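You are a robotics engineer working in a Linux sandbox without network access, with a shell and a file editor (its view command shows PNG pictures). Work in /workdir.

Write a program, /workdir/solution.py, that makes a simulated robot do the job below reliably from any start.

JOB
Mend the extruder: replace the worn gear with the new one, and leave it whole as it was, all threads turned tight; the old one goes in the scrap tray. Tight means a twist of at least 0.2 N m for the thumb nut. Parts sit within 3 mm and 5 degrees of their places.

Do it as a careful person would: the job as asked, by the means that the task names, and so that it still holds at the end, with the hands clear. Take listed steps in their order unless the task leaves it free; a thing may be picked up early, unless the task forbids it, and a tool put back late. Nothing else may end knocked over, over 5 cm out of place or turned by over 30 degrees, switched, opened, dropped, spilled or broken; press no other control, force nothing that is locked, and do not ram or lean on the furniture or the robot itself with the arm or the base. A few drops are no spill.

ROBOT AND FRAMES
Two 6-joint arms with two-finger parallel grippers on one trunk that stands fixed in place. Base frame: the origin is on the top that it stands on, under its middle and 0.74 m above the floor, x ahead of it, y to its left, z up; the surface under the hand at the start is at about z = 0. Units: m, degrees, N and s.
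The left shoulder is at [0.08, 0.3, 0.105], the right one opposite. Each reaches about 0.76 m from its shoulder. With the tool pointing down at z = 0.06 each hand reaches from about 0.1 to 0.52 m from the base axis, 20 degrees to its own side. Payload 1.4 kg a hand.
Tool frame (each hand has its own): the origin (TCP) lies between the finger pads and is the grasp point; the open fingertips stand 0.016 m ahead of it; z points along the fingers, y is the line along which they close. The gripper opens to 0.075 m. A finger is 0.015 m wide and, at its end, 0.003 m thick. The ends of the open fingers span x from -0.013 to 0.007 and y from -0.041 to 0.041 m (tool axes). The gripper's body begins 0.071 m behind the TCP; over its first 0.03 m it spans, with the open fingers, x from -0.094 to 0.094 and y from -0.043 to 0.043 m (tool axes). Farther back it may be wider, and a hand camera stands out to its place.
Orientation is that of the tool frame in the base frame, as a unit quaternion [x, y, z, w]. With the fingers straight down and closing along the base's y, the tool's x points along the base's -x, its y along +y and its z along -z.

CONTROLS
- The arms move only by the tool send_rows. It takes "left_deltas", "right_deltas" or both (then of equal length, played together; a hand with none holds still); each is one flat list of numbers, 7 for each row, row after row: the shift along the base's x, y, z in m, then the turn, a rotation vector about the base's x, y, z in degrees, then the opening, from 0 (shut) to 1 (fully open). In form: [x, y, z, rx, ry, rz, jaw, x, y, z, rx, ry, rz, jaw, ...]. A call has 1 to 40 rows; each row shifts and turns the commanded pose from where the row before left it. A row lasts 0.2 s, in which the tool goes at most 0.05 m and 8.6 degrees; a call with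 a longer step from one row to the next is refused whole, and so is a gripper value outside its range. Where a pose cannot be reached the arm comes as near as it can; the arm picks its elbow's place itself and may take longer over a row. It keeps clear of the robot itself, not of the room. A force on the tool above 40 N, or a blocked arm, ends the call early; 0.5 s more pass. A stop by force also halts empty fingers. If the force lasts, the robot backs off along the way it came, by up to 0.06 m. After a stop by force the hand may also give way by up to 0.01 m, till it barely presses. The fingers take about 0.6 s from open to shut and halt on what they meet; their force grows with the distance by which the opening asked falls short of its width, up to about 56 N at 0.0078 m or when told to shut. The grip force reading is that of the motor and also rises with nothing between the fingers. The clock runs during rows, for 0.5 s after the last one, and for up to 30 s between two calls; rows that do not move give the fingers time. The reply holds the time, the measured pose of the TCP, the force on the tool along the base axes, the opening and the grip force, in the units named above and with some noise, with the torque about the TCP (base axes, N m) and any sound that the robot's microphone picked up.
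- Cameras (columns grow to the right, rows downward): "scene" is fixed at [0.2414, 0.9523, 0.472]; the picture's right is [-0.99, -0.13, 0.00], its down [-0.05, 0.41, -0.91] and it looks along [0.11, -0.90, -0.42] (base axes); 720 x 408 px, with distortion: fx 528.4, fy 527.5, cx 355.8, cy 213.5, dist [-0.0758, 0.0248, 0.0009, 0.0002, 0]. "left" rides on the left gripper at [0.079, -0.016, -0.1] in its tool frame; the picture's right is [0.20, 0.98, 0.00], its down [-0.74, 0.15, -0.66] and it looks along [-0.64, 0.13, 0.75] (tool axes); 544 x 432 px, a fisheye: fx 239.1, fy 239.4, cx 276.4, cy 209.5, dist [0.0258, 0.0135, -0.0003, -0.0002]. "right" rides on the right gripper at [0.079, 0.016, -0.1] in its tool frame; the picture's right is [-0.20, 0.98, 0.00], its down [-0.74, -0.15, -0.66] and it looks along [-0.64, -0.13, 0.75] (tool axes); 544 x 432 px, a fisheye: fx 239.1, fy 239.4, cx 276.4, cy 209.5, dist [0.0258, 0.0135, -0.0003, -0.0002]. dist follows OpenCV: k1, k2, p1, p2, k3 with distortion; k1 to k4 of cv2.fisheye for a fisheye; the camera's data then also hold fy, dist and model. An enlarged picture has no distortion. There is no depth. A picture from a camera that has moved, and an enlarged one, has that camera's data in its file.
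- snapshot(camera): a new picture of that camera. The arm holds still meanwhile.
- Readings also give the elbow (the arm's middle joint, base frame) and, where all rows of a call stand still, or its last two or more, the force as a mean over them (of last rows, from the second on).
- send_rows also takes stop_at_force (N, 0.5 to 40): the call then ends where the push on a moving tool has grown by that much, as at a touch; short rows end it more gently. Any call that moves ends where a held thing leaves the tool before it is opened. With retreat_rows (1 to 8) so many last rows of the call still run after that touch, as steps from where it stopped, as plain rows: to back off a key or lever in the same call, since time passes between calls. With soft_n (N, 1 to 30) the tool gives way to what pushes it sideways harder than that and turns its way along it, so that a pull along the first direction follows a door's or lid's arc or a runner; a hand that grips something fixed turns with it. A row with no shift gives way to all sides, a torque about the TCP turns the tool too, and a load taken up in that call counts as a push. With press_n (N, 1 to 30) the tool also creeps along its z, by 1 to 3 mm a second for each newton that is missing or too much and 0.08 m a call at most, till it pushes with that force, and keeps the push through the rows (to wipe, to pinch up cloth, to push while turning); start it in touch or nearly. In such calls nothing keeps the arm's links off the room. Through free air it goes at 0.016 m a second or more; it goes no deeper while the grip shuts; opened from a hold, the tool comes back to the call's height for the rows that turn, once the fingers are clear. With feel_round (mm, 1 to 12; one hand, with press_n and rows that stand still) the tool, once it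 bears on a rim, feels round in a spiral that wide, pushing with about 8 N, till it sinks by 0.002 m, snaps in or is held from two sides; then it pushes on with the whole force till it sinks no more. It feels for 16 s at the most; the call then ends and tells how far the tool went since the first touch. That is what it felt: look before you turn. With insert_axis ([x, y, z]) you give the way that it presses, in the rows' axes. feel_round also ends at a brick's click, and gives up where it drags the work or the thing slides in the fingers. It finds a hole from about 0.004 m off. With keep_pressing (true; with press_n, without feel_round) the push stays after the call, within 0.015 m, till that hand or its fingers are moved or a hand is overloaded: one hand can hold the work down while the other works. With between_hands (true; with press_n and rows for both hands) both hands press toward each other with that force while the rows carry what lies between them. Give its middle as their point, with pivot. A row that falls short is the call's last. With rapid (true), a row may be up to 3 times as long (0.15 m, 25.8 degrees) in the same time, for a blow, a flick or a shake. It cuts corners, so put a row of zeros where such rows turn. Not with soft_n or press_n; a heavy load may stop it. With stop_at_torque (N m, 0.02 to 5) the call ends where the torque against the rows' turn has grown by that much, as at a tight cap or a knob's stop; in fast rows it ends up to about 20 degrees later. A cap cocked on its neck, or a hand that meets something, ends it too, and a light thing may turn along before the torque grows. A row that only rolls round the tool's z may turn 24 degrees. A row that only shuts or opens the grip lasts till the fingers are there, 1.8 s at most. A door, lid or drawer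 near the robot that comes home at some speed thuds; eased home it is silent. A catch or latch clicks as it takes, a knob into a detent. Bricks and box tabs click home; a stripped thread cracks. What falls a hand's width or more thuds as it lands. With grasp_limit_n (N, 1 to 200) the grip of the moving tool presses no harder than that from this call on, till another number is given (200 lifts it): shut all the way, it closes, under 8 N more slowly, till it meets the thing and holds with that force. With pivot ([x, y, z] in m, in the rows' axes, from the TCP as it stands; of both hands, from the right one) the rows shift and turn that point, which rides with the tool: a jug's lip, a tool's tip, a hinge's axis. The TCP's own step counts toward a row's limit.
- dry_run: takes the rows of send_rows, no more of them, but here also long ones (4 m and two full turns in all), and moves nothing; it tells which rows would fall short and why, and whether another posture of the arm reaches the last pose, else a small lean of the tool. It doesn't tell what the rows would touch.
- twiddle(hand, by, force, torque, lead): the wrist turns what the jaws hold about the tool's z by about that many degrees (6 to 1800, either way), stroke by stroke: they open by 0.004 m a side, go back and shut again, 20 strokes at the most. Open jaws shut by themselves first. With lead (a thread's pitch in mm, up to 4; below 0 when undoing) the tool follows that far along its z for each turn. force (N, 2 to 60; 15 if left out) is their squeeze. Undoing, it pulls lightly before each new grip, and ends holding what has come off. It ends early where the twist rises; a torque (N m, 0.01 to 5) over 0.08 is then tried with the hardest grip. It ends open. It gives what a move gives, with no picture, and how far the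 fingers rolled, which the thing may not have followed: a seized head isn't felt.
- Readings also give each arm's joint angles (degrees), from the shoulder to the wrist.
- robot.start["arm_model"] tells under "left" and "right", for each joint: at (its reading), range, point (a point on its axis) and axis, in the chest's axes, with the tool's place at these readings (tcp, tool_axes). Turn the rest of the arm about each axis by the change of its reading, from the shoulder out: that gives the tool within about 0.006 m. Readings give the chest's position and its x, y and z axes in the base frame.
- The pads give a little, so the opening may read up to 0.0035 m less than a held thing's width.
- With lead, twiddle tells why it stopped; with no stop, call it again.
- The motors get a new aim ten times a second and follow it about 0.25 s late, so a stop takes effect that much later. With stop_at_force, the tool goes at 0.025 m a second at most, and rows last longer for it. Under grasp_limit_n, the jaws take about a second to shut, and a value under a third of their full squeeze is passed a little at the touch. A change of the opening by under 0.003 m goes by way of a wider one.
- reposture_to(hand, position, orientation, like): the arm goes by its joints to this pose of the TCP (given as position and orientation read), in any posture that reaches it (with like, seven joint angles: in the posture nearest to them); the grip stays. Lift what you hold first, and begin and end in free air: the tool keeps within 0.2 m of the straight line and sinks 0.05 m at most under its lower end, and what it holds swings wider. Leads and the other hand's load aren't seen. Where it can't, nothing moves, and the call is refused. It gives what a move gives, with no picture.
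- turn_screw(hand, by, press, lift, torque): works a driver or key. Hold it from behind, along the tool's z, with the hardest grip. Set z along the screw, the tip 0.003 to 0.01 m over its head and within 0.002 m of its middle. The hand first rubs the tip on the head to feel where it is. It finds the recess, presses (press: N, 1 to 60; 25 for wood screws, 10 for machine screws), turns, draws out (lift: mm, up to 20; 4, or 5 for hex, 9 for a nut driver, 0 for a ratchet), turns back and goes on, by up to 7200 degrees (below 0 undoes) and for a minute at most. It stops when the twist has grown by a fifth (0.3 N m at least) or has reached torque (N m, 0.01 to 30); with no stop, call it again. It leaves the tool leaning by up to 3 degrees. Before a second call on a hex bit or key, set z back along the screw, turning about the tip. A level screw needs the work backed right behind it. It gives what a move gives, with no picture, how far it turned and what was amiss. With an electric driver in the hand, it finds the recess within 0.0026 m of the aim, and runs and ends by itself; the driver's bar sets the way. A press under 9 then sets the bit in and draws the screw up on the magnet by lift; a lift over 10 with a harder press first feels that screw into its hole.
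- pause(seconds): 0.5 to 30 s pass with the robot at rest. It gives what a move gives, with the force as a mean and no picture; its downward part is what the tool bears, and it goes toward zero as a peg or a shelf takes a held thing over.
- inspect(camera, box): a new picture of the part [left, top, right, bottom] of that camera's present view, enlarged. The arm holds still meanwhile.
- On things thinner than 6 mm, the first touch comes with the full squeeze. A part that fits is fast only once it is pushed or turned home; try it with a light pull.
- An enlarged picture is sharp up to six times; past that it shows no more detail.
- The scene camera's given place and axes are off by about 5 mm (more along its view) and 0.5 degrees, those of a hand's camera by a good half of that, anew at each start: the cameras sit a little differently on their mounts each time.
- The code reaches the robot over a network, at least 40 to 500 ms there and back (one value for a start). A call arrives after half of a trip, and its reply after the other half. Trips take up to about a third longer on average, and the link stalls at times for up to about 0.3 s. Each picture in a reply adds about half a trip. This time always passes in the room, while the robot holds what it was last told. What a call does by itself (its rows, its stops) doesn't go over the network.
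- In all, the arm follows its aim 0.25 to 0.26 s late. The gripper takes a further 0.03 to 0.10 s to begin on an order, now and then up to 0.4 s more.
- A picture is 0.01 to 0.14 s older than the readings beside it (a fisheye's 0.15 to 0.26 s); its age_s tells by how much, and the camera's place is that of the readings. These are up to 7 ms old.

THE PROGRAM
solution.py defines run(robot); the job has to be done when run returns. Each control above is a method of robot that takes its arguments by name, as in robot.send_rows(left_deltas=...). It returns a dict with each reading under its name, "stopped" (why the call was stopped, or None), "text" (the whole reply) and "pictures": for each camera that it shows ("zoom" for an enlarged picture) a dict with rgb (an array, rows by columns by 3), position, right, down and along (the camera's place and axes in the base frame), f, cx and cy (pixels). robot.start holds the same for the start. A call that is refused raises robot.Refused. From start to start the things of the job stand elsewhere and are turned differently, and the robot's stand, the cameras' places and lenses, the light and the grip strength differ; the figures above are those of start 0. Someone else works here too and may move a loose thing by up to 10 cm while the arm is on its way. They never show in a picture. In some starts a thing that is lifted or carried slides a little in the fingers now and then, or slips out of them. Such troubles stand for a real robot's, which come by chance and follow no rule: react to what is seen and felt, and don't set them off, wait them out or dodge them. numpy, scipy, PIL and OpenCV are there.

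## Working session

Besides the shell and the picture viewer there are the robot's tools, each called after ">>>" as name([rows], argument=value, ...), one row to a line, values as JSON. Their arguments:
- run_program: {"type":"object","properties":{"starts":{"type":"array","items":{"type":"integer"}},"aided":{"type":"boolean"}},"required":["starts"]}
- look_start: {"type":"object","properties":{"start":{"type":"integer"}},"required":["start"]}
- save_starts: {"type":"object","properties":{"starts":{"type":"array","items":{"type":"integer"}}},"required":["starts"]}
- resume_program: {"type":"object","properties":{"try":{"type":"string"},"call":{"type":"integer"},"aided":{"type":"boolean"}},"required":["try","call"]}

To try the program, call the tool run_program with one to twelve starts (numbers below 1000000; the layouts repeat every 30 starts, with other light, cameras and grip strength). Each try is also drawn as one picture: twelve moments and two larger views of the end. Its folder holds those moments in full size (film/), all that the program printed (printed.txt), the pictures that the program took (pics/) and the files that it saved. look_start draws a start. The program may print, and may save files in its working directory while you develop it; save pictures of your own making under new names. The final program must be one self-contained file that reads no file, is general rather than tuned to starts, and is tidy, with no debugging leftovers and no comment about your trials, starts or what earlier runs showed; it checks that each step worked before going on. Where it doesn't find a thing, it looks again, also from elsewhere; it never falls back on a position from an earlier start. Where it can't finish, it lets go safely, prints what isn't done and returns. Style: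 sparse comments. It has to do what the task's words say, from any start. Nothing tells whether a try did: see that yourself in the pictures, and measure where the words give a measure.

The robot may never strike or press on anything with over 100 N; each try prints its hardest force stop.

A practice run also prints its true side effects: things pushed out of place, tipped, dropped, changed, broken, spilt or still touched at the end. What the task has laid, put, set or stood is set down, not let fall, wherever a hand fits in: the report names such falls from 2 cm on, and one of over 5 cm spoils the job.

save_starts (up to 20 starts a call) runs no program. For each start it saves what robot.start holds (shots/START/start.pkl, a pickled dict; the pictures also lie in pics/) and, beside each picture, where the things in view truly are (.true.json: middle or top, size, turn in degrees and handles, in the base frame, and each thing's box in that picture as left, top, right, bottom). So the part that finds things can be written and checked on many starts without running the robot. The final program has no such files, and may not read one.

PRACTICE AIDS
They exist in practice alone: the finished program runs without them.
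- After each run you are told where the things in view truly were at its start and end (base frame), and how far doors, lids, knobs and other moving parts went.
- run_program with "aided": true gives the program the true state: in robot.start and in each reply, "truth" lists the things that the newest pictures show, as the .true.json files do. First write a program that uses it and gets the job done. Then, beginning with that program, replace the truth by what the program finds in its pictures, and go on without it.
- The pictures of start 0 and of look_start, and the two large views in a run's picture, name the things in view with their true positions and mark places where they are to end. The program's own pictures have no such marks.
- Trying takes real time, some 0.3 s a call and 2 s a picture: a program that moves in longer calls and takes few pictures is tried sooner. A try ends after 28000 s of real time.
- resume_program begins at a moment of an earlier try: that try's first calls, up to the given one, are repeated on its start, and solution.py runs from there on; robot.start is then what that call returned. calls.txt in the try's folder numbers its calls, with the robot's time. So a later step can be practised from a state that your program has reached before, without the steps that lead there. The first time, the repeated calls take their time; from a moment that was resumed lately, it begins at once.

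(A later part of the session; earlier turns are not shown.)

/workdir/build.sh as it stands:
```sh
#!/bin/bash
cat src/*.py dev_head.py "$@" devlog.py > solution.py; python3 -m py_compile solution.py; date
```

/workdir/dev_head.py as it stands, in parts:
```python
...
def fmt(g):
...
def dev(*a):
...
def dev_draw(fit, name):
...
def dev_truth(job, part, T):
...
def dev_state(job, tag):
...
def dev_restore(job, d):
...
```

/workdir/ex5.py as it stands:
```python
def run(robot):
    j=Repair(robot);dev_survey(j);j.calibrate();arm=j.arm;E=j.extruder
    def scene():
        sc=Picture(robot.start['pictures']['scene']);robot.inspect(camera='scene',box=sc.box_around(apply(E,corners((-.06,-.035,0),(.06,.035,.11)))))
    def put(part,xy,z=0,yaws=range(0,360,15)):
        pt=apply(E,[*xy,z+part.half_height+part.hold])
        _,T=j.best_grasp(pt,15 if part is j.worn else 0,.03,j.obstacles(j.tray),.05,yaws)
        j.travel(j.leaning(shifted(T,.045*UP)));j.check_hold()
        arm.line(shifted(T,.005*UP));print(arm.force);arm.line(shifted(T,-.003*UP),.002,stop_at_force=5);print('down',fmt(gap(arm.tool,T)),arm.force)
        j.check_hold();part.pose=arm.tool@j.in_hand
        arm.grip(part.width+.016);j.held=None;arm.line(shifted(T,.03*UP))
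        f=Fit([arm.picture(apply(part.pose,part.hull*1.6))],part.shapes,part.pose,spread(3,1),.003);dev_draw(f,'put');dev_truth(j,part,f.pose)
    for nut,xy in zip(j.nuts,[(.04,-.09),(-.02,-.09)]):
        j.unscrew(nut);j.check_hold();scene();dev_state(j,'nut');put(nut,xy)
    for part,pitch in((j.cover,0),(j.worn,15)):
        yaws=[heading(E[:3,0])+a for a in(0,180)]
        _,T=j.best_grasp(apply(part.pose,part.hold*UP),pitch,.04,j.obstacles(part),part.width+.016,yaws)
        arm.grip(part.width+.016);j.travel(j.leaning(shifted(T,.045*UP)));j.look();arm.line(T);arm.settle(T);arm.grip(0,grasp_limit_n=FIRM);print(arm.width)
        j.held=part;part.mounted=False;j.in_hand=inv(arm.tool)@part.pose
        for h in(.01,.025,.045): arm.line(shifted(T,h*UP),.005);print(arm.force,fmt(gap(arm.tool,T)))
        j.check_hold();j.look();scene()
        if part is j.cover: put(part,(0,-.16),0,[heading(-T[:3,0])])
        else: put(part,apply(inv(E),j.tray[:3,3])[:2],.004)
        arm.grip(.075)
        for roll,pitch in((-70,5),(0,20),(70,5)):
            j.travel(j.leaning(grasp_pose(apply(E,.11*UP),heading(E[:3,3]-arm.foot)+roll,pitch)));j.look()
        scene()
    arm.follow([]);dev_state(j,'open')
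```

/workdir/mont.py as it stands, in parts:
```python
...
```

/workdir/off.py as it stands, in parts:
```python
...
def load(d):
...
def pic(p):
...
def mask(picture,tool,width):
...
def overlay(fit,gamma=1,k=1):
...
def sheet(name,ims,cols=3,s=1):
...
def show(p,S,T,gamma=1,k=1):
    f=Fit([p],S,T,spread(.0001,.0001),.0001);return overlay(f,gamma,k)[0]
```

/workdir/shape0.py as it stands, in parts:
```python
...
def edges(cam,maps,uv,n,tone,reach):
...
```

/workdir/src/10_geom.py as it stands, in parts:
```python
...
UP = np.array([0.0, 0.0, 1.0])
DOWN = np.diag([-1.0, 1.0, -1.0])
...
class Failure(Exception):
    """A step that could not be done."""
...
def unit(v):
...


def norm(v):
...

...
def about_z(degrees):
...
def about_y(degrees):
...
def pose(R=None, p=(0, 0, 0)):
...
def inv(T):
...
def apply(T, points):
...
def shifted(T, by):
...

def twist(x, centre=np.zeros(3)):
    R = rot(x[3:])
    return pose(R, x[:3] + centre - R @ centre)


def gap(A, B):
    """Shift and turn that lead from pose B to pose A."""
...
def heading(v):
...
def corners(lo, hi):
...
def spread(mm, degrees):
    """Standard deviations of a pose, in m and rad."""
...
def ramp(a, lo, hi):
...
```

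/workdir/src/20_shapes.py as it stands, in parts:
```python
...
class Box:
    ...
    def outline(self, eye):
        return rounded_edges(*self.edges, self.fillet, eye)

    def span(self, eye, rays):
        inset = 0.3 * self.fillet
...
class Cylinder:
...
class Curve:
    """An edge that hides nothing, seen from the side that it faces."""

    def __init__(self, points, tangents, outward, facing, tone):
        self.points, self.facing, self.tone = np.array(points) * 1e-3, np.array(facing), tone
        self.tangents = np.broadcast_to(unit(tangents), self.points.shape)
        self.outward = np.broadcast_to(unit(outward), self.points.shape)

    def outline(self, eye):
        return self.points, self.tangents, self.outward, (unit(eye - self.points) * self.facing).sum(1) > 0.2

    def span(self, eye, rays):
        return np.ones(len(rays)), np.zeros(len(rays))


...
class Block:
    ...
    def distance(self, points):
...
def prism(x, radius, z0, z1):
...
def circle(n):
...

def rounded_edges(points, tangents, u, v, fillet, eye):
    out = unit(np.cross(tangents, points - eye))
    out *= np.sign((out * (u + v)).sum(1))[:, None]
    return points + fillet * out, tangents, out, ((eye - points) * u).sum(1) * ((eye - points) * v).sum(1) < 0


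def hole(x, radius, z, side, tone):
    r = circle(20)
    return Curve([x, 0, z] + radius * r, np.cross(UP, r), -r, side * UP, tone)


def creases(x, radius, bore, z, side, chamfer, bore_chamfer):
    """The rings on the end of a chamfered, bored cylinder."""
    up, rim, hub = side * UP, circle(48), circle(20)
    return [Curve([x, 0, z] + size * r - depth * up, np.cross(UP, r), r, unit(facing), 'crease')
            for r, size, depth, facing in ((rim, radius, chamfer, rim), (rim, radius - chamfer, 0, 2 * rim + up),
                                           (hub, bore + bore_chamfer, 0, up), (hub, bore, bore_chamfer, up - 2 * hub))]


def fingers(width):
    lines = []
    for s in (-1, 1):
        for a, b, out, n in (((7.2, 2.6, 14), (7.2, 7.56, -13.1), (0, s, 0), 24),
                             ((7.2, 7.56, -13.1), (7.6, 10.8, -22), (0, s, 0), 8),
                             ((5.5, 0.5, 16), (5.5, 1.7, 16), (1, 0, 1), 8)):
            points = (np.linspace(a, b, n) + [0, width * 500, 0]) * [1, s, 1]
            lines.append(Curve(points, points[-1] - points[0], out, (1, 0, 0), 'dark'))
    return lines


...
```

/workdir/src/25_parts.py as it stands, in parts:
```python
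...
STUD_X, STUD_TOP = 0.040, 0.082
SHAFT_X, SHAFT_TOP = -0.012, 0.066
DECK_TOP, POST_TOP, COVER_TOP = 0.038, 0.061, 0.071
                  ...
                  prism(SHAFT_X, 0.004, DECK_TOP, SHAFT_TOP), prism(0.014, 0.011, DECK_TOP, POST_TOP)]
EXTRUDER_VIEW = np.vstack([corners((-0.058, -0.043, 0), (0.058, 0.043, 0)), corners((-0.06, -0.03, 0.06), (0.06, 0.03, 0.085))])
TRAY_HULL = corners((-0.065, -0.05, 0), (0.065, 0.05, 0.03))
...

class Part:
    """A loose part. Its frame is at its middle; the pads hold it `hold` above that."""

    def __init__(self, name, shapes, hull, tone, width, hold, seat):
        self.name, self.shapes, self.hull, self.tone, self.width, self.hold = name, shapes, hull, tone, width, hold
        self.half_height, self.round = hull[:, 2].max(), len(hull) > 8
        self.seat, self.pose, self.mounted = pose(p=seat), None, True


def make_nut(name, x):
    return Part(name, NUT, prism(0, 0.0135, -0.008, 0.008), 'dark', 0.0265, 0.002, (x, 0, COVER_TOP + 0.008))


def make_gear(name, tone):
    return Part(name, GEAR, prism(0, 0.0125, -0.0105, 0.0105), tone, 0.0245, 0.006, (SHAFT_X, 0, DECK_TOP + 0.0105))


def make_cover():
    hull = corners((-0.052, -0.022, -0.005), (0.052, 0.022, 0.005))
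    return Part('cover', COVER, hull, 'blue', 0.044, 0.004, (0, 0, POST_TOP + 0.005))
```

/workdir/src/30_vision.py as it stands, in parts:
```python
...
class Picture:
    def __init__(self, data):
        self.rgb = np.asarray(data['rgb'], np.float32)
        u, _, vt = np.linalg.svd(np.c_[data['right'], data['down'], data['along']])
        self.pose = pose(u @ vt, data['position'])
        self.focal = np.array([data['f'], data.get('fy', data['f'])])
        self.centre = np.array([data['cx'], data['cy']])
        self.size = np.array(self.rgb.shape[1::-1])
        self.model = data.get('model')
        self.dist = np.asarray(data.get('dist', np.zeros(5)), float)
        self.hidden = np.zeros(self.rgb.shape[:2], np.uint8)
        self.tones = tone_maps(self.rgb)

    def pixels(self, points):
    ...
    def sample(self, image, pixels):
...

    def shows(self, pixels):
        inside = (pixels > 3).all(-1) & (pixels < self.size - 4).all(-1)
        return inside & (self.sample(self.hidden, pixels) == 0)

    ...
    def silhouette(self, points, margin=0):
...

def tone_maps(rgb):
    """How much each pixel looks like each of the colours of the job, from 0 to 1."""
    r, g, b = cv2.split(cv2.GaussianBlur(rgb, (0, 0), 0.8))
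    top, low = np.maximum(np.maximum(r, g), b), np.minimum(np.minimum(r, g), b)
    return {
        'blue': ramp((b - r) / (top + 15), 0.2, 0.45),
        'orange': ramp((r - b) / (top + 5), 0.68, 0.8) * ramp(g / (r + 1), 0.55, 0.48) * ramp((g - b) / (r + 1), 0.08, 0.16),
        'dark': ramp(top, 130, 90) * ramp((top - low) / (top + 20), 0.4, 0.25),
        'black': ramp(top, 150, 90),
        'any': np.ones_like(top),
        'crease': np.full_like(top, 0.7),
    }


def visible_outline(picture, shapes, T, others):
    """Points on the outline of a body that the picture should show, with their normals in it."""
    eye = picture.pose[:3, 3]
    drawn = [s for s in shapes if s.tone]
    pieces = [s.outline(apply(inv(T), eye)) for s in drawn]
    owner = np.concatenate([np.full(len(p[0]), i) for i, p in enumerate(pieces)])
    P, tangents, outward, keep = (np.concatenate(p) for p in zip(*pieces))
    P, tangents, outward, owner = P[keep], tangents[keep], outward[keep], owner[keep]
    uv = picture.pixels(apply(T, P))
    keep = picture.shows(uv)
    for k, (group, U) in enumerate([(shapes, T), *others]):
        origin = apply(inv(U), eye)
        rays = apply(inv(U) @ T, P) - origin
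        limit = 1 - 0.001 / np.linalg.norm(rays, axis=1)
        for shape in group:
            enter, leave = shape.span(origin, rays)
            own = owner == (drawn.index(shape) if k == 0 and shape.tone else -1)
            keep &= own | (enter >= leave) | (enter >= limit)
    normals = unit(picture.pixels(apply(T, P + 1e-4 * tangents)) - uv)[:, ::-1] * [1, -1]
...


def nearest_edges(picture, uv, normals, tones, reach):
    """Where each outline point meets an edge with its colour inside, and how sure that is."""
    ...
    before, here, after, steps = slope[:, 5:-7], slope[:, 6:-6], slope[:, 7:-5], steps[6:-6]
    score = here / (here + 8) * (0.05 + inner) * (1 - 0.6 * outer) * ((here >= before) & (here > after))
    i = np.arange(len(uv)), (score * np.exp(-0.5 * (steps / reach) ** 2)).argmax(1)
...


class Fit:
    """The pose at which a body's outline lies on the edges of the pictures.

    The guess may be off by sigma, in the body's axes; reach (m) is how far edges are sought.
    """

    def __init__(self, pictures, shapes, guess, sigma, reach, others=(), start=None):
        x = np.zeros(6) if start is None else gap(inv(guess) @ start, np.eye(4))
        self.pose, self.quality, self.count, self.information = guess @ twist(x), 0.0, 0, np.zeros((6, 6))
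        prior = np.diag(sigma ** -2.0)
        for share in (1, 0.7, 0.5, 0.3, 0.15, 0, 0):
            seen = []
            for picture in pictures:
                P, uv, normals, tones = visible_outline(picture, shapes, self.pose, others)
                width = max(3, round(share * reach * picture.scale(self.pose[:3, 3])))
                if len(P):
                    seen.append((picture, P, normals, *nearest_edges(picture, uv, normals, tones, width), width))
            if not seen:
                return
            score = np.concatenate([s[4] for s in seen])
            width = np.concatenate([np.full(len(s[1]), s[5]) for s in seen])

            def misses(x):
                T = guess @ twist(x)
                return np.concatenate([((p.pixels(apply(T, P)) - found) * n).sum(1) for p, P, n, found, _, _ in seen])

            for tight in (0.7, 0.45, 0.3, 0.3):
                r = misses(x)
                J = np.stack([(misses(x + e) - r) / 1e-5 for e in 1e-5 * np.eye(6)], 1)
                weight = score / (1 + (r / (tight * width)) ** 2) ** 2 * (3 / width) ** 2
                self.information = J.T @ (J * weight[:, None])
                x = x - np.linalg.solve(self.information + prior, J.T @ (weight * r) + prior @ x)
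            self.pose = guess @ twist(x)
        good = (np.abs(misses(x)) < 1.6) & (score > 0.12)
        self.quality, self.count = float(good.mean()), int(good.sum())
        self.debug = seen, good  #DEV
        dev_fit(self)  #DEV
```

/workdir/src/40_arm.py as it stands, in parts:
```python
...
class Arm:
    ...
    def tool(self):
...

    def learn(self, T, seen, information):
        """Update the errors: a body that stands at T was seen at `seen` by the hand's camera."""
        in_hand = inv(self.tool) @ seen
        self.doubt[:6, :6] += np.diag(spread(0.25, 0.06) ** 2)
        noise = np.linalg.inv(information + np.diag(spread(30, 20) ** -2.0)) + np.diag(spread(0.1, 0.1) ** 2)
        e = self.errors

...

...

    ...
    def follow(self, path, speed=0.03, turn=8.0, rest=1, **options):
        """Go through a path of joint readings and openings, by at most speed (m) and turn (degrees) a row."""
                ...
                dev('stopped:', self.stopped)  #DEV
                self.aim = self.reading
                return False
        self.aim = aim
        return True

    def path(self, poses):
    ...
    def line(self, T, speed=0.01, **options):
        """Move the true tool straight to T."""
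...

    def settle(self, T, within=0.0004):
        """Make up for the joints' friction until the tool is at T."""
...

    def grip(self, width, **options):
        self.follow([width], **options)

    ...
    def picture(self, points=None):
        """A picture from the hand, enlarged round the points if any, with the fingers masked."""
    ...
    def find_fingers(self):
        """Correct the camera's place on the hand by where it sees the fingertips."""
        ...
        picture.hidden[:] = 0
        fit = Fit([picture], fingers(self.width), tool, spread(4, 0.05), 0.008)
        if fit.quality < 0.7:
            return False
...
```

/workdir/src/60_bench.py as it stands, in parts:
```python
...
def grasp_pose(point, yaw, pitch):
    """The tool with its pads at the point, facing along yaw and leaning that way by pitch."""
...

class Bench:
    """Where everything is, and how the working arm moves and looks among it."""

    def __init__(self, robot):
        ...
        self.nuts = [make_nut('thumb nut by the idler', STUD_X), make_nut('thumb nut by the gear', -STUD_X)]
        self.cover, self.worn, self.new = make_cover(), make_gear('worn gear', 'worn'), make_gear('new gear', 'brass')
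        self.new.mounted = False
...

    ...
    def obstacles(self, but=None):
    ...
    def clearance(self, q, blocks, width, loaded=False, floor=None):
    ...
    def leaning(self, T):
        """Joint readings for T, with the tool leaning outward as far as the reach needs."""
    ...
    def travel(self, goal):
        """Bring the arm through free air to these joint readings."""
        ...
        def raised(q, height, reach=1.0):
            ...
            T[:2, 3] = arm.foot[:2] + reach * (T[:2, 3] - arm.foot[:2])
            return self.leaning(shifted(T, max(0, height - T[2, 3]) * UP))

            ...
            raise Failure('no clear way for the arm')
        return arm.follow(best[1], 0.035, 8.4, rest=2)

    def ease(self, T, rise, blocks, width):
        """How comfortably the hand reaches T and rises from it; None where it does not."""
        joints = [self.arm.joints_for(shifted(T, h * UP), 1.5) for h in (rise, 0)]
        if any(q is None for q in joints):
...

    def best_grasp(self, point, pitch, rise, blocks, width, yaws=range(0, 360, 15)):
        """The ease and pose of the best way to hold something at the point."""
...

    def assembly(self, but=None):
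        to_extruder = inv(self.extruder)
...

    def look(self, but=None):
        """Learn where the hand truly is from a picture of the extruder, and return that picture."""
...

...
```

```bash
cd /workdir
python3 - <<'EOF'
import re
s=open('src/25_parts.py').read()
a=s.index('BODY = ');b=s.index('EXTRUDER_VIEW')
s=s[:a]+'''BODY = [Box((-50, -35, 0), (50, 35, 5), 1.7, 'dark'),
        Box((-50, -25, 30), (50, 25, 38), 2, 'orange'),
        Box((31, -20, 35), (49, 20, 61), 2, 'orange'),
        Box((-49, -20, 35), (-31, 20, 61), 2, 'orange'),
        Box((26, -20, 2), (41, 20, 33), 2, None),
        Box((-33, -21, 4), (9, 21, 31), 2, None),
        Box((50, -11, 0), (71.7, 11, 4.4), 0.5, None),
        Box((-71.7, -11, 0), (-50, 11, 4.4), 0.5, None),
        Cylinder(40, 3, 57, 82, 1.4, 'any'),
        Cylinder(-40, 3, 57, 82, 1.4, 'any'),
        Cylinder(-12, 4, 34, 66, 1, 'any'),
        Cylinder(14, 11, 44, 53, 0.8, 'any'),
        Cylinder(14, 4, 34, 58, 1, None)]
COVER = [Box((-52, -22, -5), (52, 22, 5), 0, 'blue')] + [
    hole(x, radius, 5 * side, side, 'blue')
    for x, radius in ((-40, 3.5), (-12, 4.5), (12, 4.5), (40, 3.5)) for side in (-1, 1)]
NUT = [Cylinder(0, 13.5, -3, 8, 0.8, 'black', 0.4), Cylinder(0, 8, -8, -1, 0.8, 'black'),
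       *creases(13.5, 3.4, 8, 0.6), *creases(8, 3.4, -8, 0.6)]
GEAR = [Cylinder(0, 12.5, -10.5, 10.5, 0.8, 'any', 0.5), *creases(12.5, 4.25, 10.5, 1), *creases(12.5, 4.25, -10.5, 1)]

EXTRUDER_HULLS = [corners((-0.05, -0.035, 0), (0.05, 0.035, 0.005)),
                  corners((-0.072, -0.011, 0), (0.072, 0.011, 0.008)),
                  corners((-0.05, -0.025, 0), (0.05, 0.025, DECK_TOP)),
                  corners((0.031, -0.02, 0), (0.049, 0.02, POST_TOP)),
                  corners((-0.049, -0.02, 0), (-0.031, 0.02, POST_TOP)),
                  prism(STUD_X, 0.003, POST_TOP, STUD_TOP), prism(-STUD_X, 0.003, POST_TOP, STUD_TOP),
                  prism(SHAFT_X, 0.004, DECK_TOP, SHAFT_TOP),
                  prism(0.014, 0.011, DECK_TOP, 0.053), prism(0.014, 0.004, DECK_TOP, 0.058)]
'''+s[b:]
a=s.index('class Part:')
s=s[:a]+'''class Part:
    """A loose part. Its frame is at its middle; the pads hold it `hold` above that.

    It is free of its stud or shaft when it is `depth` above its seat.
    """

    def __init__(self, name, shapes, hull, tone, hold, x, floor, pin_top):
        self.name, self.shapes, self.hull, self.tone, self.hold = name, shapes, hull, tone, hold
        self.half_height, self.width, self.round = hull[:, 2].max(), np.ptp(hull[:, 1]), len(hull) > 8
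        self.seat, self.depth = pose(p=(x, 0, floor + self.half_height)), pin_top - floor
        self.opening = self.width + 0.014
        self.pose, self.mounted = None, True

    def surroundings(self, T, margin):
        return apply(T, self.hull + margin * unit(self.hull))


def make_nut(name, x):
    return Part(name, NUT, prism(0, 0.0135, -0.008, 0.008), 'black', 0.002, x, COVER_TOP, STUD_TOP)


def make_gear(name, tone):
    return Part(name, GEAR, prism(0, 0.0125, -0.0105, 0.0105), tone, 0.004, SHAFT_X, DECK_TOP, SHAFT_TOP)


def make_cover():
    hull = corners((-0.052, -0.022, -0.005), (0.052, 0.022, 0.005))
    return Part('cover', COVER, hull, 'blue', 0.004, 0, POST_TOP, STUD_TOP)


'''
open('src/25_parts.py','w').write(s)

s=open('src/20_shapes.py').read()
a=s.index('def creases(');b=s.index('def fingers(')
s=s[:a]+'''def creases(radius, bore, z, funnel, chamfer=0.8):
    """The rings on the end of a chamfered cylinder with a countersunk bore."""
    up, rim, hub = np.sign(z) * UP, circle(48), circle(20)
    return [Curve(z * UP + size * r - depth * up, np.cross(UP, r), r, unit(facing), 'crease')
            for r, size, depth, facing in ((rim, radius, chamfer, rim), (rim, radius - chamfer, 0, 2 * rim + up),
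                                           (hub, bore + funnel, 0, up), (hub, bore, funnel, up - 2 * hub))]


'''+s[b:]
s=s.replace('''        return rounded_edges(*self.edges, self.fillet, eye)

    def span''','''        return rounded_edges(*self.edges, self.fillet, eye, sharp=self.fillet == 0)

    def span''')
a=s.index('def rounded_edges(');b=s.index('def hole(')
s=s[:a]+'''def rounded_edges(points, tangents, u, v, fillet, eye, sharp=False):
    """The outline along edges between faces u and v; sharp ones also show inside the silhouette."""
    out = unit(np.cross(tangents, points - eye))
    out *= np.sign((out * (u + v)).sum(1))[:, None]
    first, second = (((eye - points) * face).sum(1) > 0 for face in (u, v))
    return points + fillet * out, tangents, out, first | second if sharp else first ^ second


'''+s[b:]
# a crease shows only where both of its faces do
s=s.replace('''        return self.points, self.tangents, self.outward, (unit(eye - self.points) * self.facing).sum(1) > 0.2''','''        seen = [(unit(eye - self.points) * unit(face)).sum(1) > 0.15 for face in self.faces]
        return self.points, self.tangents, self.outward, np.all(seen, 0)''')
s=s.replace('''"""An edge that hides nothing, seen from the side that it faces."""

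    def __init__(self, points, tangents, outward, facing, tone):
        self.points, self.facing, self.tone = np.array(points) * 1e-3, np.array(facing), tone''','''"""An edge that hides nothing and shows where all of the given faces do."""

    def __init__(self, points, tangents, outward, faces, tone):
        self.points, self.faces, self.tone = np.array(points) * 1e-3, faces, tone''')
s=s.replace("-r, side * UP, tone)","-r, [side * UP], tone)").replace("out, (1, 0, 0), 'dark')","out, [(1, 0, 0)], 'black')")
s=s.replace('''    return [Curve(z * UP + size * r - depth * up, np.cross(UP, r), r, unit(facing), 'crease')
            for r, size, depth, facing in ((rim, radius, chamfer, rim), (rim, radius - chamfer, 0, 2 * rim + up),
                                           (hub, bore + funnel, 0, up), (hub, bore, funnel, up - 2 * hub))]''','''    rings = ((rim, radius, chamfer, [rim, rim + up]), (rim, radius - chamfer, 0, [up, 2 * rim + up]),
             (hub, bore + funnel, 0, [up]), (hub, bore, funnel, [up, up - 2 * hub]))
    return [Curve(z * UP + size * r - depth * up, np.cross(UP, r), r, faces, 'crease') for r, size, depth, faces in rings]''')
open('src/20_shapes.py','w').write(s)

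s=open('src/30_vision.py').read()
a=s.index('def tone_maps(');b=s.index('def visible_outline(')
s=s[:a]+'''def tone_maps(rgb):
    """How much each pixel looks like each of the colours of the job, from 0 to 1."""
    r, g, b = cv2.split(cv2.GaussianBlur(rgb, (0, 0), 0.8))
    top, low = np.maximum(np.maximum(r, g), b), np.minimum(np.minimum(r, g), b)
    warm, hue = (r - b) / (top + 5), (g - b) / (np.abs(r - b) + 1)
    return {
        'blue': ramp((b - r) / (top + 15), 0.2, 0.45) * (g > r),
        'red': ramp(warm, 0.5, 0.65) * ramp(hue, 0.2, 0.12),
        'orange': ramp(warm, 0.68, 0.8) * ramp(g / (r + 1), 0.55, 0.48) * ramp((g - b) / (r + 1), 0.08, 0.16),
        'brass': ramp(warm, 0.62, 0.76) * ramp(hue, 0.3, 0.4),
        'purple': ramp((np.minimum(r, b) - g) / (top + 15), 0.05, 0.15),
        'dark': ramp(top, 130, 90) * ramp((top - low) / (top + 20), 0.4, 0.25),
        'black': ramp(top, 150, 90),
        'any': np.ones_like(top),
        'crease': np.full_like(top, 0.7),
    }


'''+s[b:]
s=s.replace("(0.05 + inner)","(0.2 + 0.8 * inner)")
a=s.index('class Fit:')
s=s[:a]+'''class Fit:
    """The pose near `start` at which a body's outline lies on the edges of the picture.

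    The guess may be off by sigma, in the body's axes; edges are sought within reach pixels.
    """

    def __init__(self, picture, shapes, guess, sigma, reach, others=(), start=np.zeros(6)):
        x, prior = start, np.diag((sigma + 1e-5) ** -2.0)
        self.pose, self.quality, self.count, self.information = guess @ twist(x), 0.0, 0, np.zeros((6, 6))
        for share in (1, 0.7, 0.45, 0.2, 0):
            P, uv, normals, tones = visible_outline(picture, shapes, self.pose, others)
            if len(P) < 10:
                return
            width = max(3, round(share * reach))
            found, score = nearest_edges(picture, uv, normals, tones, width)

            def misses(x):
                return ((picture.pixels(apply(guess @ twist(x), P)) - found) * normals).sum(1)

            for tight in (0.7, 0.45, 0.3, 0.3):
                r = misses(x)
                J = np.stack([(misses(x + e) - r) / 1e-5 for e in 1e-5 * np.eye(6)], 1)
                weight = score / (1 + (r / (tight * width)) ** 2) ** 2 * (3 / width) ** 2
                self.information = J.T @ (J * weight[:, None])
                x = x - np.linalg.solve(self.information + prior, J.T @ (weight * r) + prior @ x)
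            self.pose = guess @ twist(x)
        good = (np.abs(misses(x)) < 1.4) & (score > 0.1) & (picture.edge_strength(found, normals, 1) > 0.15)
        self.quality, self.count = float(good.mean()), int(good.sum())
        self.debug = [(picture, P, normals, found, score, width)], good  #DEV


def match(picture, shapes, guesses, span, others=(), tries=3):
    """The best fit among all poses within span of any of the guesses."""
    starts = []
    for guess in guesses:
        P, uv, normals, tones = visible_outline(picture, shapes, guess, others)
        if len(P) < 10:
            continue
        P, uv, normals, tones = (a[::1 + len(P) // 160] for a in (P, uv, normals, tones))
        J = np.stack([((picture.pixels(apply(guess @ twist(e), P)) - uv) * normals).sum(1) for e in np.diag(span) / 100], 1)
        _, extent, axes = np.linalg.svd(100 * J / np.sqrt(len(P)), full_matrices=False)
        step = next(s for s in itertools.count(2) if np.prod(2 * np.round(extent / s) + 1) < 8000 / len(guesses) ** 0.5)
        cells = np.array(list(itertools.product(*(range(-n, n + 1) for n in np.round(extent / step).astype(int)))))
        grid = cells * step / (extent + 1e-9) @ axes * span
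        moved = P @ Rotation.from_rotvec(grid[:, 3:]).as_matrix().transpose(0, 2, 1) + grid[:, None, :3]
        uv = picture.pixels(apply(guess, moved))
        votes = picture.edge_strength(uv, normals, step)
        for tone in set(tones) - {'any', 'crease'}:
            i = tones == tone
            votes[:, i] *= 0.3 + 1.2 * picture.sample(picture.tones[tone], uv[:, i] - (step + 1) * normals[i])
        score = np.where(picture.shows(uv), votes, 0.2).mean(1)
        for _ in range(tries):
            k = score.argmax()
            if score[k] > 0:
                starts.append((score[k], guess, grid[k], 2 * step))
            score[np.abs(cells - cells[k]).max(1) <= 1] = 0
    starts.sort(key=lambda start: -start[0])
    fits = [Fit(picture, shapes, guess, span, reach, others, x) for _, guess, x, reach in starts[:tries + len(guesses) // 2]]
    return max(fits or [Fit(picture, shapes, guesses[0], span, 3, others)], key=lambda fit: fit.quality * fit.count ** 0.3)


'''
s=s.replace('''    def shows(self, pixels):''','''    def edge_strength(self, pixels, normals, within):
        """From 0 to 1, how clear an edge runs across each normal within so many pixels."""
        if not self.edges:
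            smooth = cv2.GaussianBlur(np.sqrt(self.rgb + 8), (0, 0), 1.2)
            gx, gy = (cv2.Sobel(smooth, -1, *order, scale=2.8) for order in ((1, 0), (0, 1)))
            xx, xy, yy = (cv2.GaussianBlur((a * b).sum(2), (0, 0), 1) for a, b in ((gx, gx), (gx, gy), (gy, gy)))
            slopes = np.sqrt(np.abs([c * c * xx + 2 * c * s * xy + s * s * yy for c, s, _ in circle(24)[:12].tolist()]))
            clear = np.maximum(slopes - 2 * np.roll(slopes, 6, 0), 0)
            self.edges[0] = clear / (clear + 1.5)
        if within not in self.edges:
            disc = cv2.getStructuringElement(cv2.MORPH_ELLIPSE, (2 * within + 1,) * 2)
            self.edges = {0: self.edges[0], within: np.array([cv2.dilate(e, disc) for e in self.edges[0]])}
        u, v = np.moveaxis(np.clip(np.rint(pixels), 0, self.size - 1).astype(int), -1, 0)
        direction = np.rint(np.arctan2(normals[:, 1], normals[:, 0]) * 12 / np.pi).astype(int) % 12
        return self.edges[within][direction, v, u]

    def shows(self, pixels):''')
s=s.replace("        self.tones = tone_maps(self.rgb)\n","        self.tones, self.edges = tone_maps(self.rgb), {}\n")
open('src/30_vision.py','w').write(s)
s=open('off.py').read()
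s=s.replace("Fit([p],S,T,spread(.0001,.0001),.0001)","Fit(p,S,T,spread(.0001,.0001),3)")
open('off.py','w').write(s)
EOF
cat > t10.py <<'EOF'
exec(open('off.py').read())
R='runs/009_start17';log,pics=load(R)
st=eval(open(R+'/state_open.txt').read());mount=np.array(st['arm']['mount'])
rng=np.random.default_rng(0);ims=[]
for k,S,pitch,z in[(60,NUT,0,-.014),(64,NUT,0,-.017),(67,NUT,0,-.017),(116,NUT,0,-.012),(123,NUT,0,-.012),(137,COVER,0,-.012),(145,COVER,0,-.012),(172,GEAR,15,-.015),(177,GEAR,15,-.017)]:
    P=pic(pics[k]);P.pose=pose(DOWN)@mount;mask(P,pose(DOWN),pics[k]['last']['left_grip_width'])
    for t in range(4):
        u=rng.uniform(-1,1,3);t0=time.time()
        f=match(P,S,[pose(about_y(pitch+10*u[0]),(.004*u[1],0,z+.005*u[2]))],spread((6,.7,7),(1.5,14,1.5*(S is COVER))))
        print(k,u,f'{f.quality:.2f}',f.count,fmt(gap(f.pose,np.eye(4))),f'{time.time()-t0:.2f}')
    ims+=overlay(f,.6)
sheet('a.jpg',ims,3,.7)
EOF
python3 t10.py
```

```text
60 [ 0.27 -0.46 -0.92] 0.89 93 [-1.07 -0.12 -14.26 0.06 0.39 -0.00] 0.92
60 [-0.97  0.63  0.83] 0.90 94 [-1.08 -0.12 -14.25 0.06 0.39 0.01] 0.19
60 [0.21 0.46 0.09] 0.90 95 [-1.06 -0.11 -14.27 0.09 0.38 -0.00] 0.29
60 [ 0.87  0.63 -0.99] 0.90 95 [-1.06 -0.11 -14.28 0.09 0.38 -0.01] 0.32
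64 [ 0.71 -0.93  0.46] 0.84 90 [-1.04 -0.13 -17.99 -0.38 0.27 0.02] 0.53
64 [-0.65  0.73  0.08] 0.84 90 [-1.03 -0.13 -18.00 -0.39 0.26 -0.02] 0.22
64 [-0.4  -0.15 -0.94] 0.84 90 [-1.03 -0.13 -18.01 -0.39 0.26 -0.01] 0.26
64 [-0.75  0.34  0.29] 0.84 90 [-1.04 -0.13 -18.00 -0.39 0.26 -0.03] 0.27
67 [ 0.23 -0.23  0.99] 0.81 87 [-1.09 -0.18 -18.00 -0.50 0.36 0.01] 0.31
67 [0.96 0.37 0.3 ] 0.82 88 [-1.09 -0.18 -18.00 -0.50 0.36 0.04] 0.25
67 [ 0.38 -0.22 -0.73] 0.82 88 [-1.08 -0.18 -18.02 -0.51 0.34 0.02] 0.27
67 [ 0.44  0.05 -0.38] 0.82 88 [-1.08 -0.18 -18.02 -0.51 0.34 0.02] 0.26
116 [-0.03  0.78  0.87] 0.87 90 [0.48 -0.11 -12.21 -0.06 0.46 -0.00] 0.32
116 [-0.28  0.14 -0.36] 0.87 90 [0.49 -0.11 -12.22 -0.06 0.45 -0.00] 0.23
116 [ 0.19 -0.32 -0.22] 0.87 90 [0.48 -0.11 -12.21 -0.06 0.46 0.00] 0.27
116 [ 0.78 -0.55  0.25] 0.87 90 [0.48 -0.11 -12.21 -0.06 0.46 0.00] 0.26
123 [-0.83  0.67  0.57] 0.84 87 [0.35 -0.09 -11.97 -0.05 0.47 -0.00] 0.26
123 [-0.52  0.75 -0.88] 0.84 87 [0.36 -0.09 -11.98 -0.04 0.47 -0.00] 0.29
123 [-0.33 -0.7  -0.1 ] 0.84 87 [0.34 -0.09 -11.96 -0.05 0.48 -0.00] 0.19
123 [ 0.59 -0.54 -0.9 ] 0.84 87 [0.35 -0.09 -11.97 -0.04 0.48 0.00] 0.26
137 [-0.19 -0.6  -0.82] 0.99 180 [-0.27 -0.20 -12.36 -0.20 0.15 0.03] 0.21
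137 [ 0.16 -0.4   0.34] 0.99 180 [-0.27 -0.20 -12.36 -0.21 0.15 0.03] 0.16
137 [-0.6   0.88 -0.27] 0.99 180 [-0.27 -0.20 -12.36 -0.20 0.15 0.03] 0.14
137 [-0.79  0.26  0.85] 0.99 180 [-0.27 -0.20 -12.36 -0.21 0.15 0.03] 0.74
145 [-0.12  0.91 -0.  ] 1.00 182 [-0.28 -0.17 -12.31 -0.15 0.15 0.00] 0.19
145 [-0.15  0.24  0.99] 1.00 182 [-0.28 -0.17 -12.31 -0.15 0.15 0.00] 0.15
145 [ 0.9  -0.08  0.52] 1.00 182 [-0.28 -0.17 -12.31 -0.15 0.15 0.00] 0.17
145 [-0.01  0.06  0.57] 1.00 182 [-0.28 -0.17 -12.31 -0.15 0.15 0.00] 0.15
172 [-0.17  0.47  0.42] 0.94 100 [-1.54 -0.10 -14.83 -0.12 15.16 0.01] 0.25
172 [ 0.86 -0.77  0.46] 0.94 100 [-1.54 -0.10 -14.83 -0.12 15.16 0.02] 0.21
172 [ 0.85  0.94 -0.97] 0.94 100 [-1.53 -0.10 -14.83 -0.12 15.16 0.02] 0.21
172 [0.73 0.96 0.91] 0.93 96 [-1.54 -0.10 -14.83 -0.11 15.16 0.02] 0.20
177 [-0.7   0.95  0.78] 0.94 105 [-2.06 -0.12 -16.91 -0.24 13.59 0.02] 0.24
177 [ 0.64 -0.04 -0.54] 0.94 105 [-2.06 -0.12 -16.91 -0.24 13.59 0.05] 0.19
177 [ 0.6   0.85 -0.47] 0.94 105 [-2.06 -0.12 -16.91 -0.24 13.59 0.04] 0.20
177 [ 0.08 -0.11  0.86] 0.94 105 [-2.07 -0.12 -16.91 -0.24 13.59 0.03] 0.20
```

```bash
cd /workdir && python3 - <<'EOF'
s=open('src/40_arm.py').read()
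s=s.replace('''    def learn(self, T, seen, information):
        """Update the errors: a body that stands at T was seen at `seen` by the hand's camera."""
        in_hand = inv(self.tool) @ seen
        self.doubt[:6, :6] += np.diag(spread(0.25, 0.06) ** 2)
        noise = np.linalg.inv(information + np.diag(spread(30, 20) ** -2.0)) + np.diag(spread(0.1, 0.1) ** 2)''','''    def learn(self, fit, T, sigma=spread(0.1, 0.1)):
        """Update the errors from the hand camera's fit of a body that stands within sigma of T."""
        in_hand = inv(self.tool) @ fit.pose
        self.doubt[:6, :6] += np.diag(spread(0.25, 0.06) ** 2)
        noise = np.linalg.inv(fit.information + np.diag(spread(30, 20) ** -2.0)) + np.diag(sigma ** 2)''')
s=s.replace('''                self.aim = self.reading
                return False
''','''                self.aim = self.reading
                if any(name.startswith('stop_at') for name in options):
                    return False
                raise Failure(f'the arm was stopped ({self.stopped})')
''')
a=s.index('    def settle(');b=s.index('    def grip(')
s=s[:a]+'''    def steer(self, T, heights):
        """Come down over T by way of these heights, making up for the joints' friction at each."""
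        for height in heights:
            self.aim = twist(0.7 * gap(self.reading, self.aim), self.aim[:3, 3]) @ self.aim
            self.line(above(T, height))
            dev('steer', fmt(gap(self.tool, above(T, height))), self.force)  #DEV

    def lower(self, T, start, end):
        """Go down from start to end above T in short steps; tell whether something bore the tool on the way."""
        free, lag = self.force[2], self.tool[2, 3] - T[2, 3] - start
        for height in np.linspace(start, end, 2 + int((start - end) / 0.0021))[1:]:
            self.line(above(T, height))
            dev('lower', f'{height * 1000:.1f}', fmt(gap(self.tool, above(T, height))), self.force)  #DEV
            if (self.tool[2, 3] - T[2, 3] - height - lag) / 0.003 + (self.force[2] - free) / 16 > 1:
                return True
        return False

'''+s[b:]
s=s.replace('''        fit = Fit([picture], fingers(self.width), tool, spread(4, 0.05), 0.008)
''','''        fit = match(picture, fingers(self.width), [tool], spread(9, 0.05))
        dev_draw(fit, 'fingers')  #DEV
''')
open('src/40_arm.py','w').write(s)
s=open('src/10_geom.py').read()
s=s.replace('''def twist(x,''','''def above(T, height):
    return shifted(T, height * UP)


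def twist(x,''')
open('src/10_geom.py','w').write(s)

s=open('src/60_bench.py').read()
s=s.replace("make_gear('worn gear', 'worn')","make_gear('worn gear', 'purple')")
s=s.replace("shifted(T, max(0, height - T[2, 3]) * UP)","above(T, max(0, height - T[2, 3]))").replace("shifted(T, h * UP)","above(T, h)")
s=s.replace("        return arm.follow(best[1], 0.035, 8.4, rest=2)","        arm.follow(best[1], 0.035, 8.4, rest=2)")
a=s.index('    def best_grasp(');b=s.index('    def assembly(')
s=s[:a]+'''    def easiest(self, poses, rise, blocks, width):
        """The ease of the best of these tool poses, and that pose."""
        best = -np.inf, None
        for T in poses:
            ease = self.ease(T, rise, blocks, width)
            if ease is not None:
                ease -= 0.1 * T[:2, 0] @ unit((T[:3, 3] - self.arm.foot)[:2])
                if ease > best[0]:
                    best = ease, T
        return best

'''+s[b:]
a=s.index('    def look(')
s=s[:a]+'''    def look(self, but=None, span=spread(3, 0.7)):
        """Learn where the hand truly is from a picture of the extruder."""
        arm = self.arm
        picture = arm.picture(apply(self.extruder, EXTRUDER_VIEW + np.sign(EXTRUDER_VIEW) * span[:3] * [1, 1, 0]))
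        others = [(self.held.shapes, arm.tool @ self.in_hand)] if self.held else [(but.shapes, but.pose)] if but else []
        for wider in (1, 3):
            fit = match(picture, self.assembly(but), [self.extruder], wider * span, others, wider)
            dev_draw(fit, 'look')  #DEV
            if fit.quality > 0.55 and fit.count > 40:
                arm.learn(fit, self.extruder)
                return True
            dev('poor look', fit.quality, fit.count)  #DEV
        return False

    def calibrate(self):
        """Look at the extruder from three sides to learn how the arm's readings are off."""
        arm = self.arm
        top = arm.anchor = apply(self.extruder, COVER_TOP * UP)
        found_fingers, blocks, looks = arm.find_fingers(), self.obstacles(), 0
        for roll, height in ((0, 0.15), (70, 0.125), (-70, 0.125)):
            q = self.leaning(grasp_pose(apply(self.extruder, height * UP), heading(top - arm.foot) + roll, 0))
            if q is None or self.clearance(q, blocks, arm.width) < 0.01:
                continue
            self.travel(q)
            found_fingers = found_fingers or arm.find_fingers()
            looks += self.look(span=spread(8, 1.5) if looks else spread((20, 20, 12), (3, 3, 5)))
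        if not found_fingers or not looks:
            raise Failure('could not tell where the hand is')

    def measure(self, part):
        """Take a close look at a part; tell whether it is about where it was thought to be."""
        arm = self.arm
        picture = arm.picture(part.surroundings(part.pose, 0.016))
        others = [(self.assembly(part), self.extruder)]
        span = spread((12, 12, 6), (2, 2, 0 if part.round else 6))
        fit = match(picture, part.shapes, [part.pose], span, others)
        share = picture.tones[part.tone][picture.silhouette(apply(fit.pose, part.hull)) > picture.hidden].mean()
        dev_draw(fit, 'part')  #DEV
        dev('measure', part.name, f'{fit.quality:.2f} {fit.count} tone {share:.2f}', fmt(gap(fit.pose, part.pose)))  #DEV
        if fit.quality < 0.6 or fit.count < 40:
            return False
        in_hand = inv(arm.tool) @ fit.pose
        if not part.mounted:
            arm.learn(fit, standing(fit.pose, part.pose[2, 3]), spread((50, 50, 0.3), (0.5, 0.5, 50)))
        part.pose = arm.tool @ in_hand
        dev_truth(self, part, part.pose)  #DEV
        if not part.mounted:
            part.pose = standing(part.pose, part.pose[2, 3])
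        return True


'''
s=s.replace('''class Bench:''','''def standing(T, height):
    return pose(about_z(heading(T[:, 0])), (*T[:2, 3], height))


class Bench:''')
open('src/60_bench.py','w').write(s)
EOF
cat > src/70_job.py <<'EOF'
# ---------------------------------------------------------------- the job

THREAD_PITCH = 0.001
FIRM, HARDEST = 35, 200
ALL_ROUND = range(0, 360, 15)


class Repair(Bench):
    def holds(self, part):
        return -0.004 < self.arm.width - part.width < 0.002

    def check_hold(self):
        """See how the part lies in the fingers."""
        arm, part = self.arm, self.held
        if not self.holds(part):
            raise Failure(f'the {part.name} has left the fingers')
        guess = arm.tool @ self.in_hand
        picture = arm.picture(part.surroundings(guess, 0.009))
        fit = match(picture, part.shapes, [guess], spread((6, 0.7, 7), (1.5, 14, 0 if part.round else 1.5)))
        dev_draw(fit, 'held')  #DEV
        dev('held', part.name, f'{fit.quality:.2f}', fit.count, fmt(gap(inv(guess) @ fit.pose, np.eye(4))))  #DEV
        if fit.quality < 0.55:
            raise Failure(f'cannot see how the {part.name} lies in the fingers')
        self.in_hand = inv(arm.tool) @ fit.pose
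        dev_truth(self, part, fit.pose)  #DEV

    def grasps(self, part, T, pitch):
        yaws = ALL_ROUND if part.round else (0, 180)
        return [T @ grasp_pose(part.hold * UP, yaw, pitch) for yaw in yaws]

    def placings(self, T, yaws):
        """Tool poses that bring the held part to T, turned about its own axis by each of the yaws."""
        return [T @ pose(about_z(yaw)) @ inv(self.in_hand) for yaw in yaws]

    def plan_grasp(self, part):
        """A way to hold the part that suits both where it is and its seat."""
        blocks, seat, best = self.obstacles(part), self.extruder @ part.seat, (-np.inf, None)
        pitches = [self.stroke_range(part)[0]] if part in self.nuts else (0, 8, 15, 25)
        for pitch in pitches:
            here, there = self.grasps(part, part.pose, pitch), self.grasps(part, seat, pitch)
            for a, b in [(here, there)] if part.round else zip(np.array(here)[:, None], np.array(there)[:, None]):
                ease, T = self.easiest(a, 0.03, blocks, part.opening)
                ease += self.easiest(b, part.depth + 0.01, blocks, part.opening)[0] - pitch / 60
                if ease > best[0]:
                    best = ease, T
        if best[1] is None:
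            raise Failure(f'no room to grasp the {part.name}')
        return inv(part.pose) @ best[1]

    def take(self, part):
        self.held, part.mounted = part, False
        if part.round:
            part.pose = part.pose @ pose(about_z(heading(-(inv(part.pose) @ self.arm.tool)[:, 0])))
        self.in_hand = inv(self.arm.tool) @ part.pose

    def pick(self, part):
        arm = self.arm
        grasp, rise = self.plan_grasp(part), part.depth + 0.01 if part.mounted else 0.03
        arm.grip(part.opening)
        self.travel(self.leaning(above(part.pose @ grasp, 0.04)))
        if part.mounted:
            self.look()
        elif not self.measure(part):
            raise Failure(f'the {part.name} is not where it was')
        T = part.pose @ grasp
        arm.steer(T, [0.02])
        if not arm.line(T, stop_at_force=20):
            raise Failure(f'the fingers met something on their way to the {part.name}')
        arm.grip(0, grasp_limit_n=FIRM)
        dev('gripped', arm.width, fmt(gap(arm.tool, T)), arm.force)  #DEV
        if not self.holds(part):
            raise Failure(f'the fingers missed the {part.name}')
        self.take(part)
        arm.line(above(T, rise), 0.005)
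        self.check_hold()

    def release(self, T, rise=0.03):
        arm, part = self.arm, self.held
        part.pose = arm.tool @ self.in_hand
        arm.line(pose(T, (*T[:2, 3], arm.tool[2, 3] - 0.0005)))
        arm.grip(part.opening)
        self.held = None
        arm.line(above(T, rise))

    def free_spots(self, part):
        arm, blocks, centre = self.arm, self.obstacles(), self.extruder[:3, 3]
        spots = centre + np.array(list(itertools.product(*[np.arange(-0.3, 0.31, 0.02)] * 2, [0])))
        room = np.min([block.distance(spots + h * UP) for block in blocks for h in (0.004, 0.1)], 0) - norm(part.hull[0, :2])
        reach = np.linalg.norm(spots - arm.foot, axis=1)
        cost = np.linalg.norm(spots - centre, axis=1) + 3 * np.maximum(0.05 - room, 0) + 2 * np.maximum(np.abs(reach - 0.29) - 0.06, 0)
        return [spots[i] for i in np.argsort(cost) if room[i] > 0.02 and spots[i, 0] > 0.08]

    def set_down(self, place, blocks):
        """Stand the held part on the place, if the hand can get there."""
        arm, part = self.arm, self.held
        goal = pose(p=place + part.half_height * UP)
        T = self.easiest(self.placings(goal, ALL_ROUND), 0.03, blocks, part.opening)[1]
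        if T is None:
            return False
        goal = T @ self.in_hand
        self.travel(self.leaning(above(T, 0.04)))
        self.check_hold()
        T = goal @ inv(self.in_hand)
        arm.line(above(T, 0.006), 0.006)
        if not arm.lower(T, 0.006, -0.012):
            raise Failure(f'nothing bears the {part.name}')
        self.release(T)
        part.pose = standing(part.pose, goal[2, 3])
        self.measure(part)
        return True

    def park(self):
        blocks = self.obstacles()
        if not any(self.set_down(spot, blocks) for spot in self.free_spots(self.held)):
            raise Failure(f'no free place for the {self.held.name}')

    def enter(self, T, depth):
        """Lead the held part over its stud or shaft by depth; T is the tool's pose with the part seated."""
        arm, part = self.arm, self.held
        seat = T @ self.in_hand
        self.travel(self.leaning(above(T, part.depth + 0.012)))
        for offset in [np.zeros(3), np.zeros(3), *0.0012 * circle(4)]:
            for heights in ((0.009, 0.006, 0.003), (0.0015,)):
                self.check_hold()
                self.look()
                T = shifted(seat, offset) @ inv(self.in_hand)
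                arm.steer(above(T, part.depth), heights)
            arm.lower(above(T, part.depth), 0.0015, -depth)
            self.check_hold()
            if (arm.tool @ self.in_hand)[2, 3] < seat[2, 3] + part.depth - 0.003:
                return pose(T, (*T[:2, 3], (seat @ inv(self.in_hand))[2, 3]))
            arm.line(above(T, part.depth + 0.01))
        raise Failure(f'the {part.name} does not go on')

    def slide_on(self, part):
        arm = self.arm
        self.pick(part)
        poses = self.placings(self.extruder @ part.seat, ALL_ROUND if part.round else [0])
        T = self.easiest(poses, part.depth + 0.008, self.obstacles(), part.opening)[1]
        if T is None:
            raise Failure(f'the {part.name} lies badly in the fingers')
        T = self.enter(T, 0.006)
        arm.lower(T, part.depth - 0.006, -0.004)
        self.release(T, part.depth + 0.008)
        part.mounted = True
        self.look(part)
        self.measure(part)
        dev('seated', fmt(gap(part.pose, self.extruder @ part.seat)))  #DEV
        part.pose = self.extruder @ part.seat

    def stroke_range(self, nut):
        """The pitch of the tool and the yaws through which it can turn this nut."""
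        point = apply(self.extruder @ nut.seat, nut.hold * UP)
        blocks, facing, best = self.obstacles(nut), heading(point - self.arm.foot), (0, 0, [])
        for pitch in (0, 4, 8, 12):
            fits = [(facing + roll, self.ease(grasp_pose(point, facing + roll, pitch), 0.022, blocks, 0.04) is not None)
                    for roll in range(-119, 120, 14)]
            for ok, group in itertools.groupby(fits, lambda fit: fit[1]):
                yaws = [yaw for yaw, _ in group]
                if ok and len(yaws) - pitch / 3 > best[0]:
                    best = len(yaws) - pitch / 3, pitch, yaws
        if len(best[2]) < 4:
            raise Failure(f'no room to turn the {nut.name}')
        return best[1:]

    def unscrew(self, nut):
        arm = self.arm
        pitch, yaws = self.stroke_range(nut)
        dev('strokes', pitch, len(yaws))  #DEV
        seat = self.extruder @ nut.seat
        point = apply(seat, nut.hold * UP)
        climb = (np.array(yaws) - yaws[0]) / 360 * THREAD_PITCH

        def at(yaw, height):
            return grasp_pose(point + height * UP, yaw, pitch)

        arm.grip(nut.opening)
        self.travel(self.leaning(at(yaws[0], 0.03)))
        self.look()
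        arm.steer(at(yaws[0], 0), (0.015, 0))
        height = 0.0
        while height < 0.016:
            arm.grip(0, grasp_limit_n=FIRM, rest=0)
            stroke = arm.path(at(yaw, height + c) for yaw, c in zip(yaws, climb))
            height += climb[-1]
            a = fmt(gap(arm.tool, at(yaws[0], height - climb[-1])))  #DEV
            z = arm.tool[2, 3]
            arm.follow(stroke[1:] + arm.path([at(yaws[-1], height + 0.004)]), turn=16)
            dev(f'{height*1000:.1f}', arm.width, arm.force, arm.moment, a, fmt(gap(arm.tool, at(yaws[-1], height))))  #DEV
            if gap(arm.tool, at(yaws[-1], height))[2] > 0.0028 and arm.force[2] > -5 and self.holds(nut):
                break
            arm.follow([nut.opening] + arm.path(at(yaw, height) for yaw in yaws[::-1]), turn=16)
        nut.pose = above(seat, height + 0.003)
        self.take(nut)
        arm.line(at(yaws[-1], 0.022))
        self.check_hold()


EOF
python3 - <<'EOF'
st=open('/workdir/runs/009_start17/state_open.txt').read()
open('/workdir/ex6.py','w').write('STATE='+st+'''
def run(robot):
    j=Repair(robot);dev_restore(j,STATE);arm=j.arm;E=j.extruder
    for p in j.parts: p.pose=standing(p.pose,p.half_height+.004*(p is j.worn))
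    j.slide_on(j.new);j.slide_on(j.cover);dev_state(j,'cover')
    for nut in j.nuts[::-1]:
        j.pick(nut);pitch,yaws=j.stroke_range(nut);seat=E@nut.seat
        T=j.enter(j.placings(pose(p=seat[:3,3]),[yaws[-1]])[0],.009)
        h=(arm.tool@j.in_hand)[2,3]-seat[2,3];print('thread starts at',h)
        climb=(np.array(yaws)-yaws[0])/360*THREAD_PITCH
        point=apply(seat,nut.hold*UP);at=lambda yaw,height:grasp_pose(point+height*UP,yaw,pitch)
        arm.follow(arm.path(above(T,h-.0015-c) for T,c in zip(j.placings(pose(p=seat[:3,3]),yaws[::-1]),climb)),turn=16)
        h-=climb[-1];j.held=None
        dev(f'{h*1000:.1f}',arm.force,arm.moment,fmt(gap(arm.tool,at(yaws[0],h))),robot._log[-1][2].get('sound'))
        while h>.0012:
            arm.follow([nut.opening]+arm.path(at(y,h) for y in yaws),turn=16);arm.grip(0,grasp_limit_n=FIRM,rest=0)
            arm.follow(arm.path(at(y,h-c-.0005) for y,c in zip(yaws[::-1],climb)),turn=16);h-=climb[-1]
            dev(f'{h*1000:.1f}',arm.force,arm.moment,fmt(gap(arm.tool,at(yaws[0],h))))
            nut.pose=above(seat,h);j.take(nut);j.check_hold();j.held=None
        nut.mounted=True;nut.pose=seat;dev_state(j,'near%d'%j.nuts.index(nut))
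        hard=0
        for s in range(4):
            arm.follow([nut.opening]+arm.path(at(y,h) for y in yaws),turn=16);arm.grip(0,grasp_limit_n=FIRM if nut is j.nuts[1] else HARDEST,rest=0)
            y=yaws[-1]
            while y>yaws[0]+10 and hard<14:
                d=3 if hard else 10;y-=d;h=max(0,h-d/360e3)
                arm.line(at(y,h),rest=2);r=robot._log[-1][2]
                dev('turn',s,round(y),arm.width,r['left_finger_force'],arm.force,arm.moment,fmt(gap(arm.tool,at(y,h))),[l for l in r['text'].split('\\n') if 'sound' in l or 'hear' in l])
                hard+=hard>0 or abs(arm.moment[2])>.2
            if hard>=14: break
        arm.grip(nut.opening);arm.line(at(y,.022));j.look()
''')
EOF
./build.sh ex6.py
```

```text
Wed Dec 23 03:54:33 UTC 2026
```

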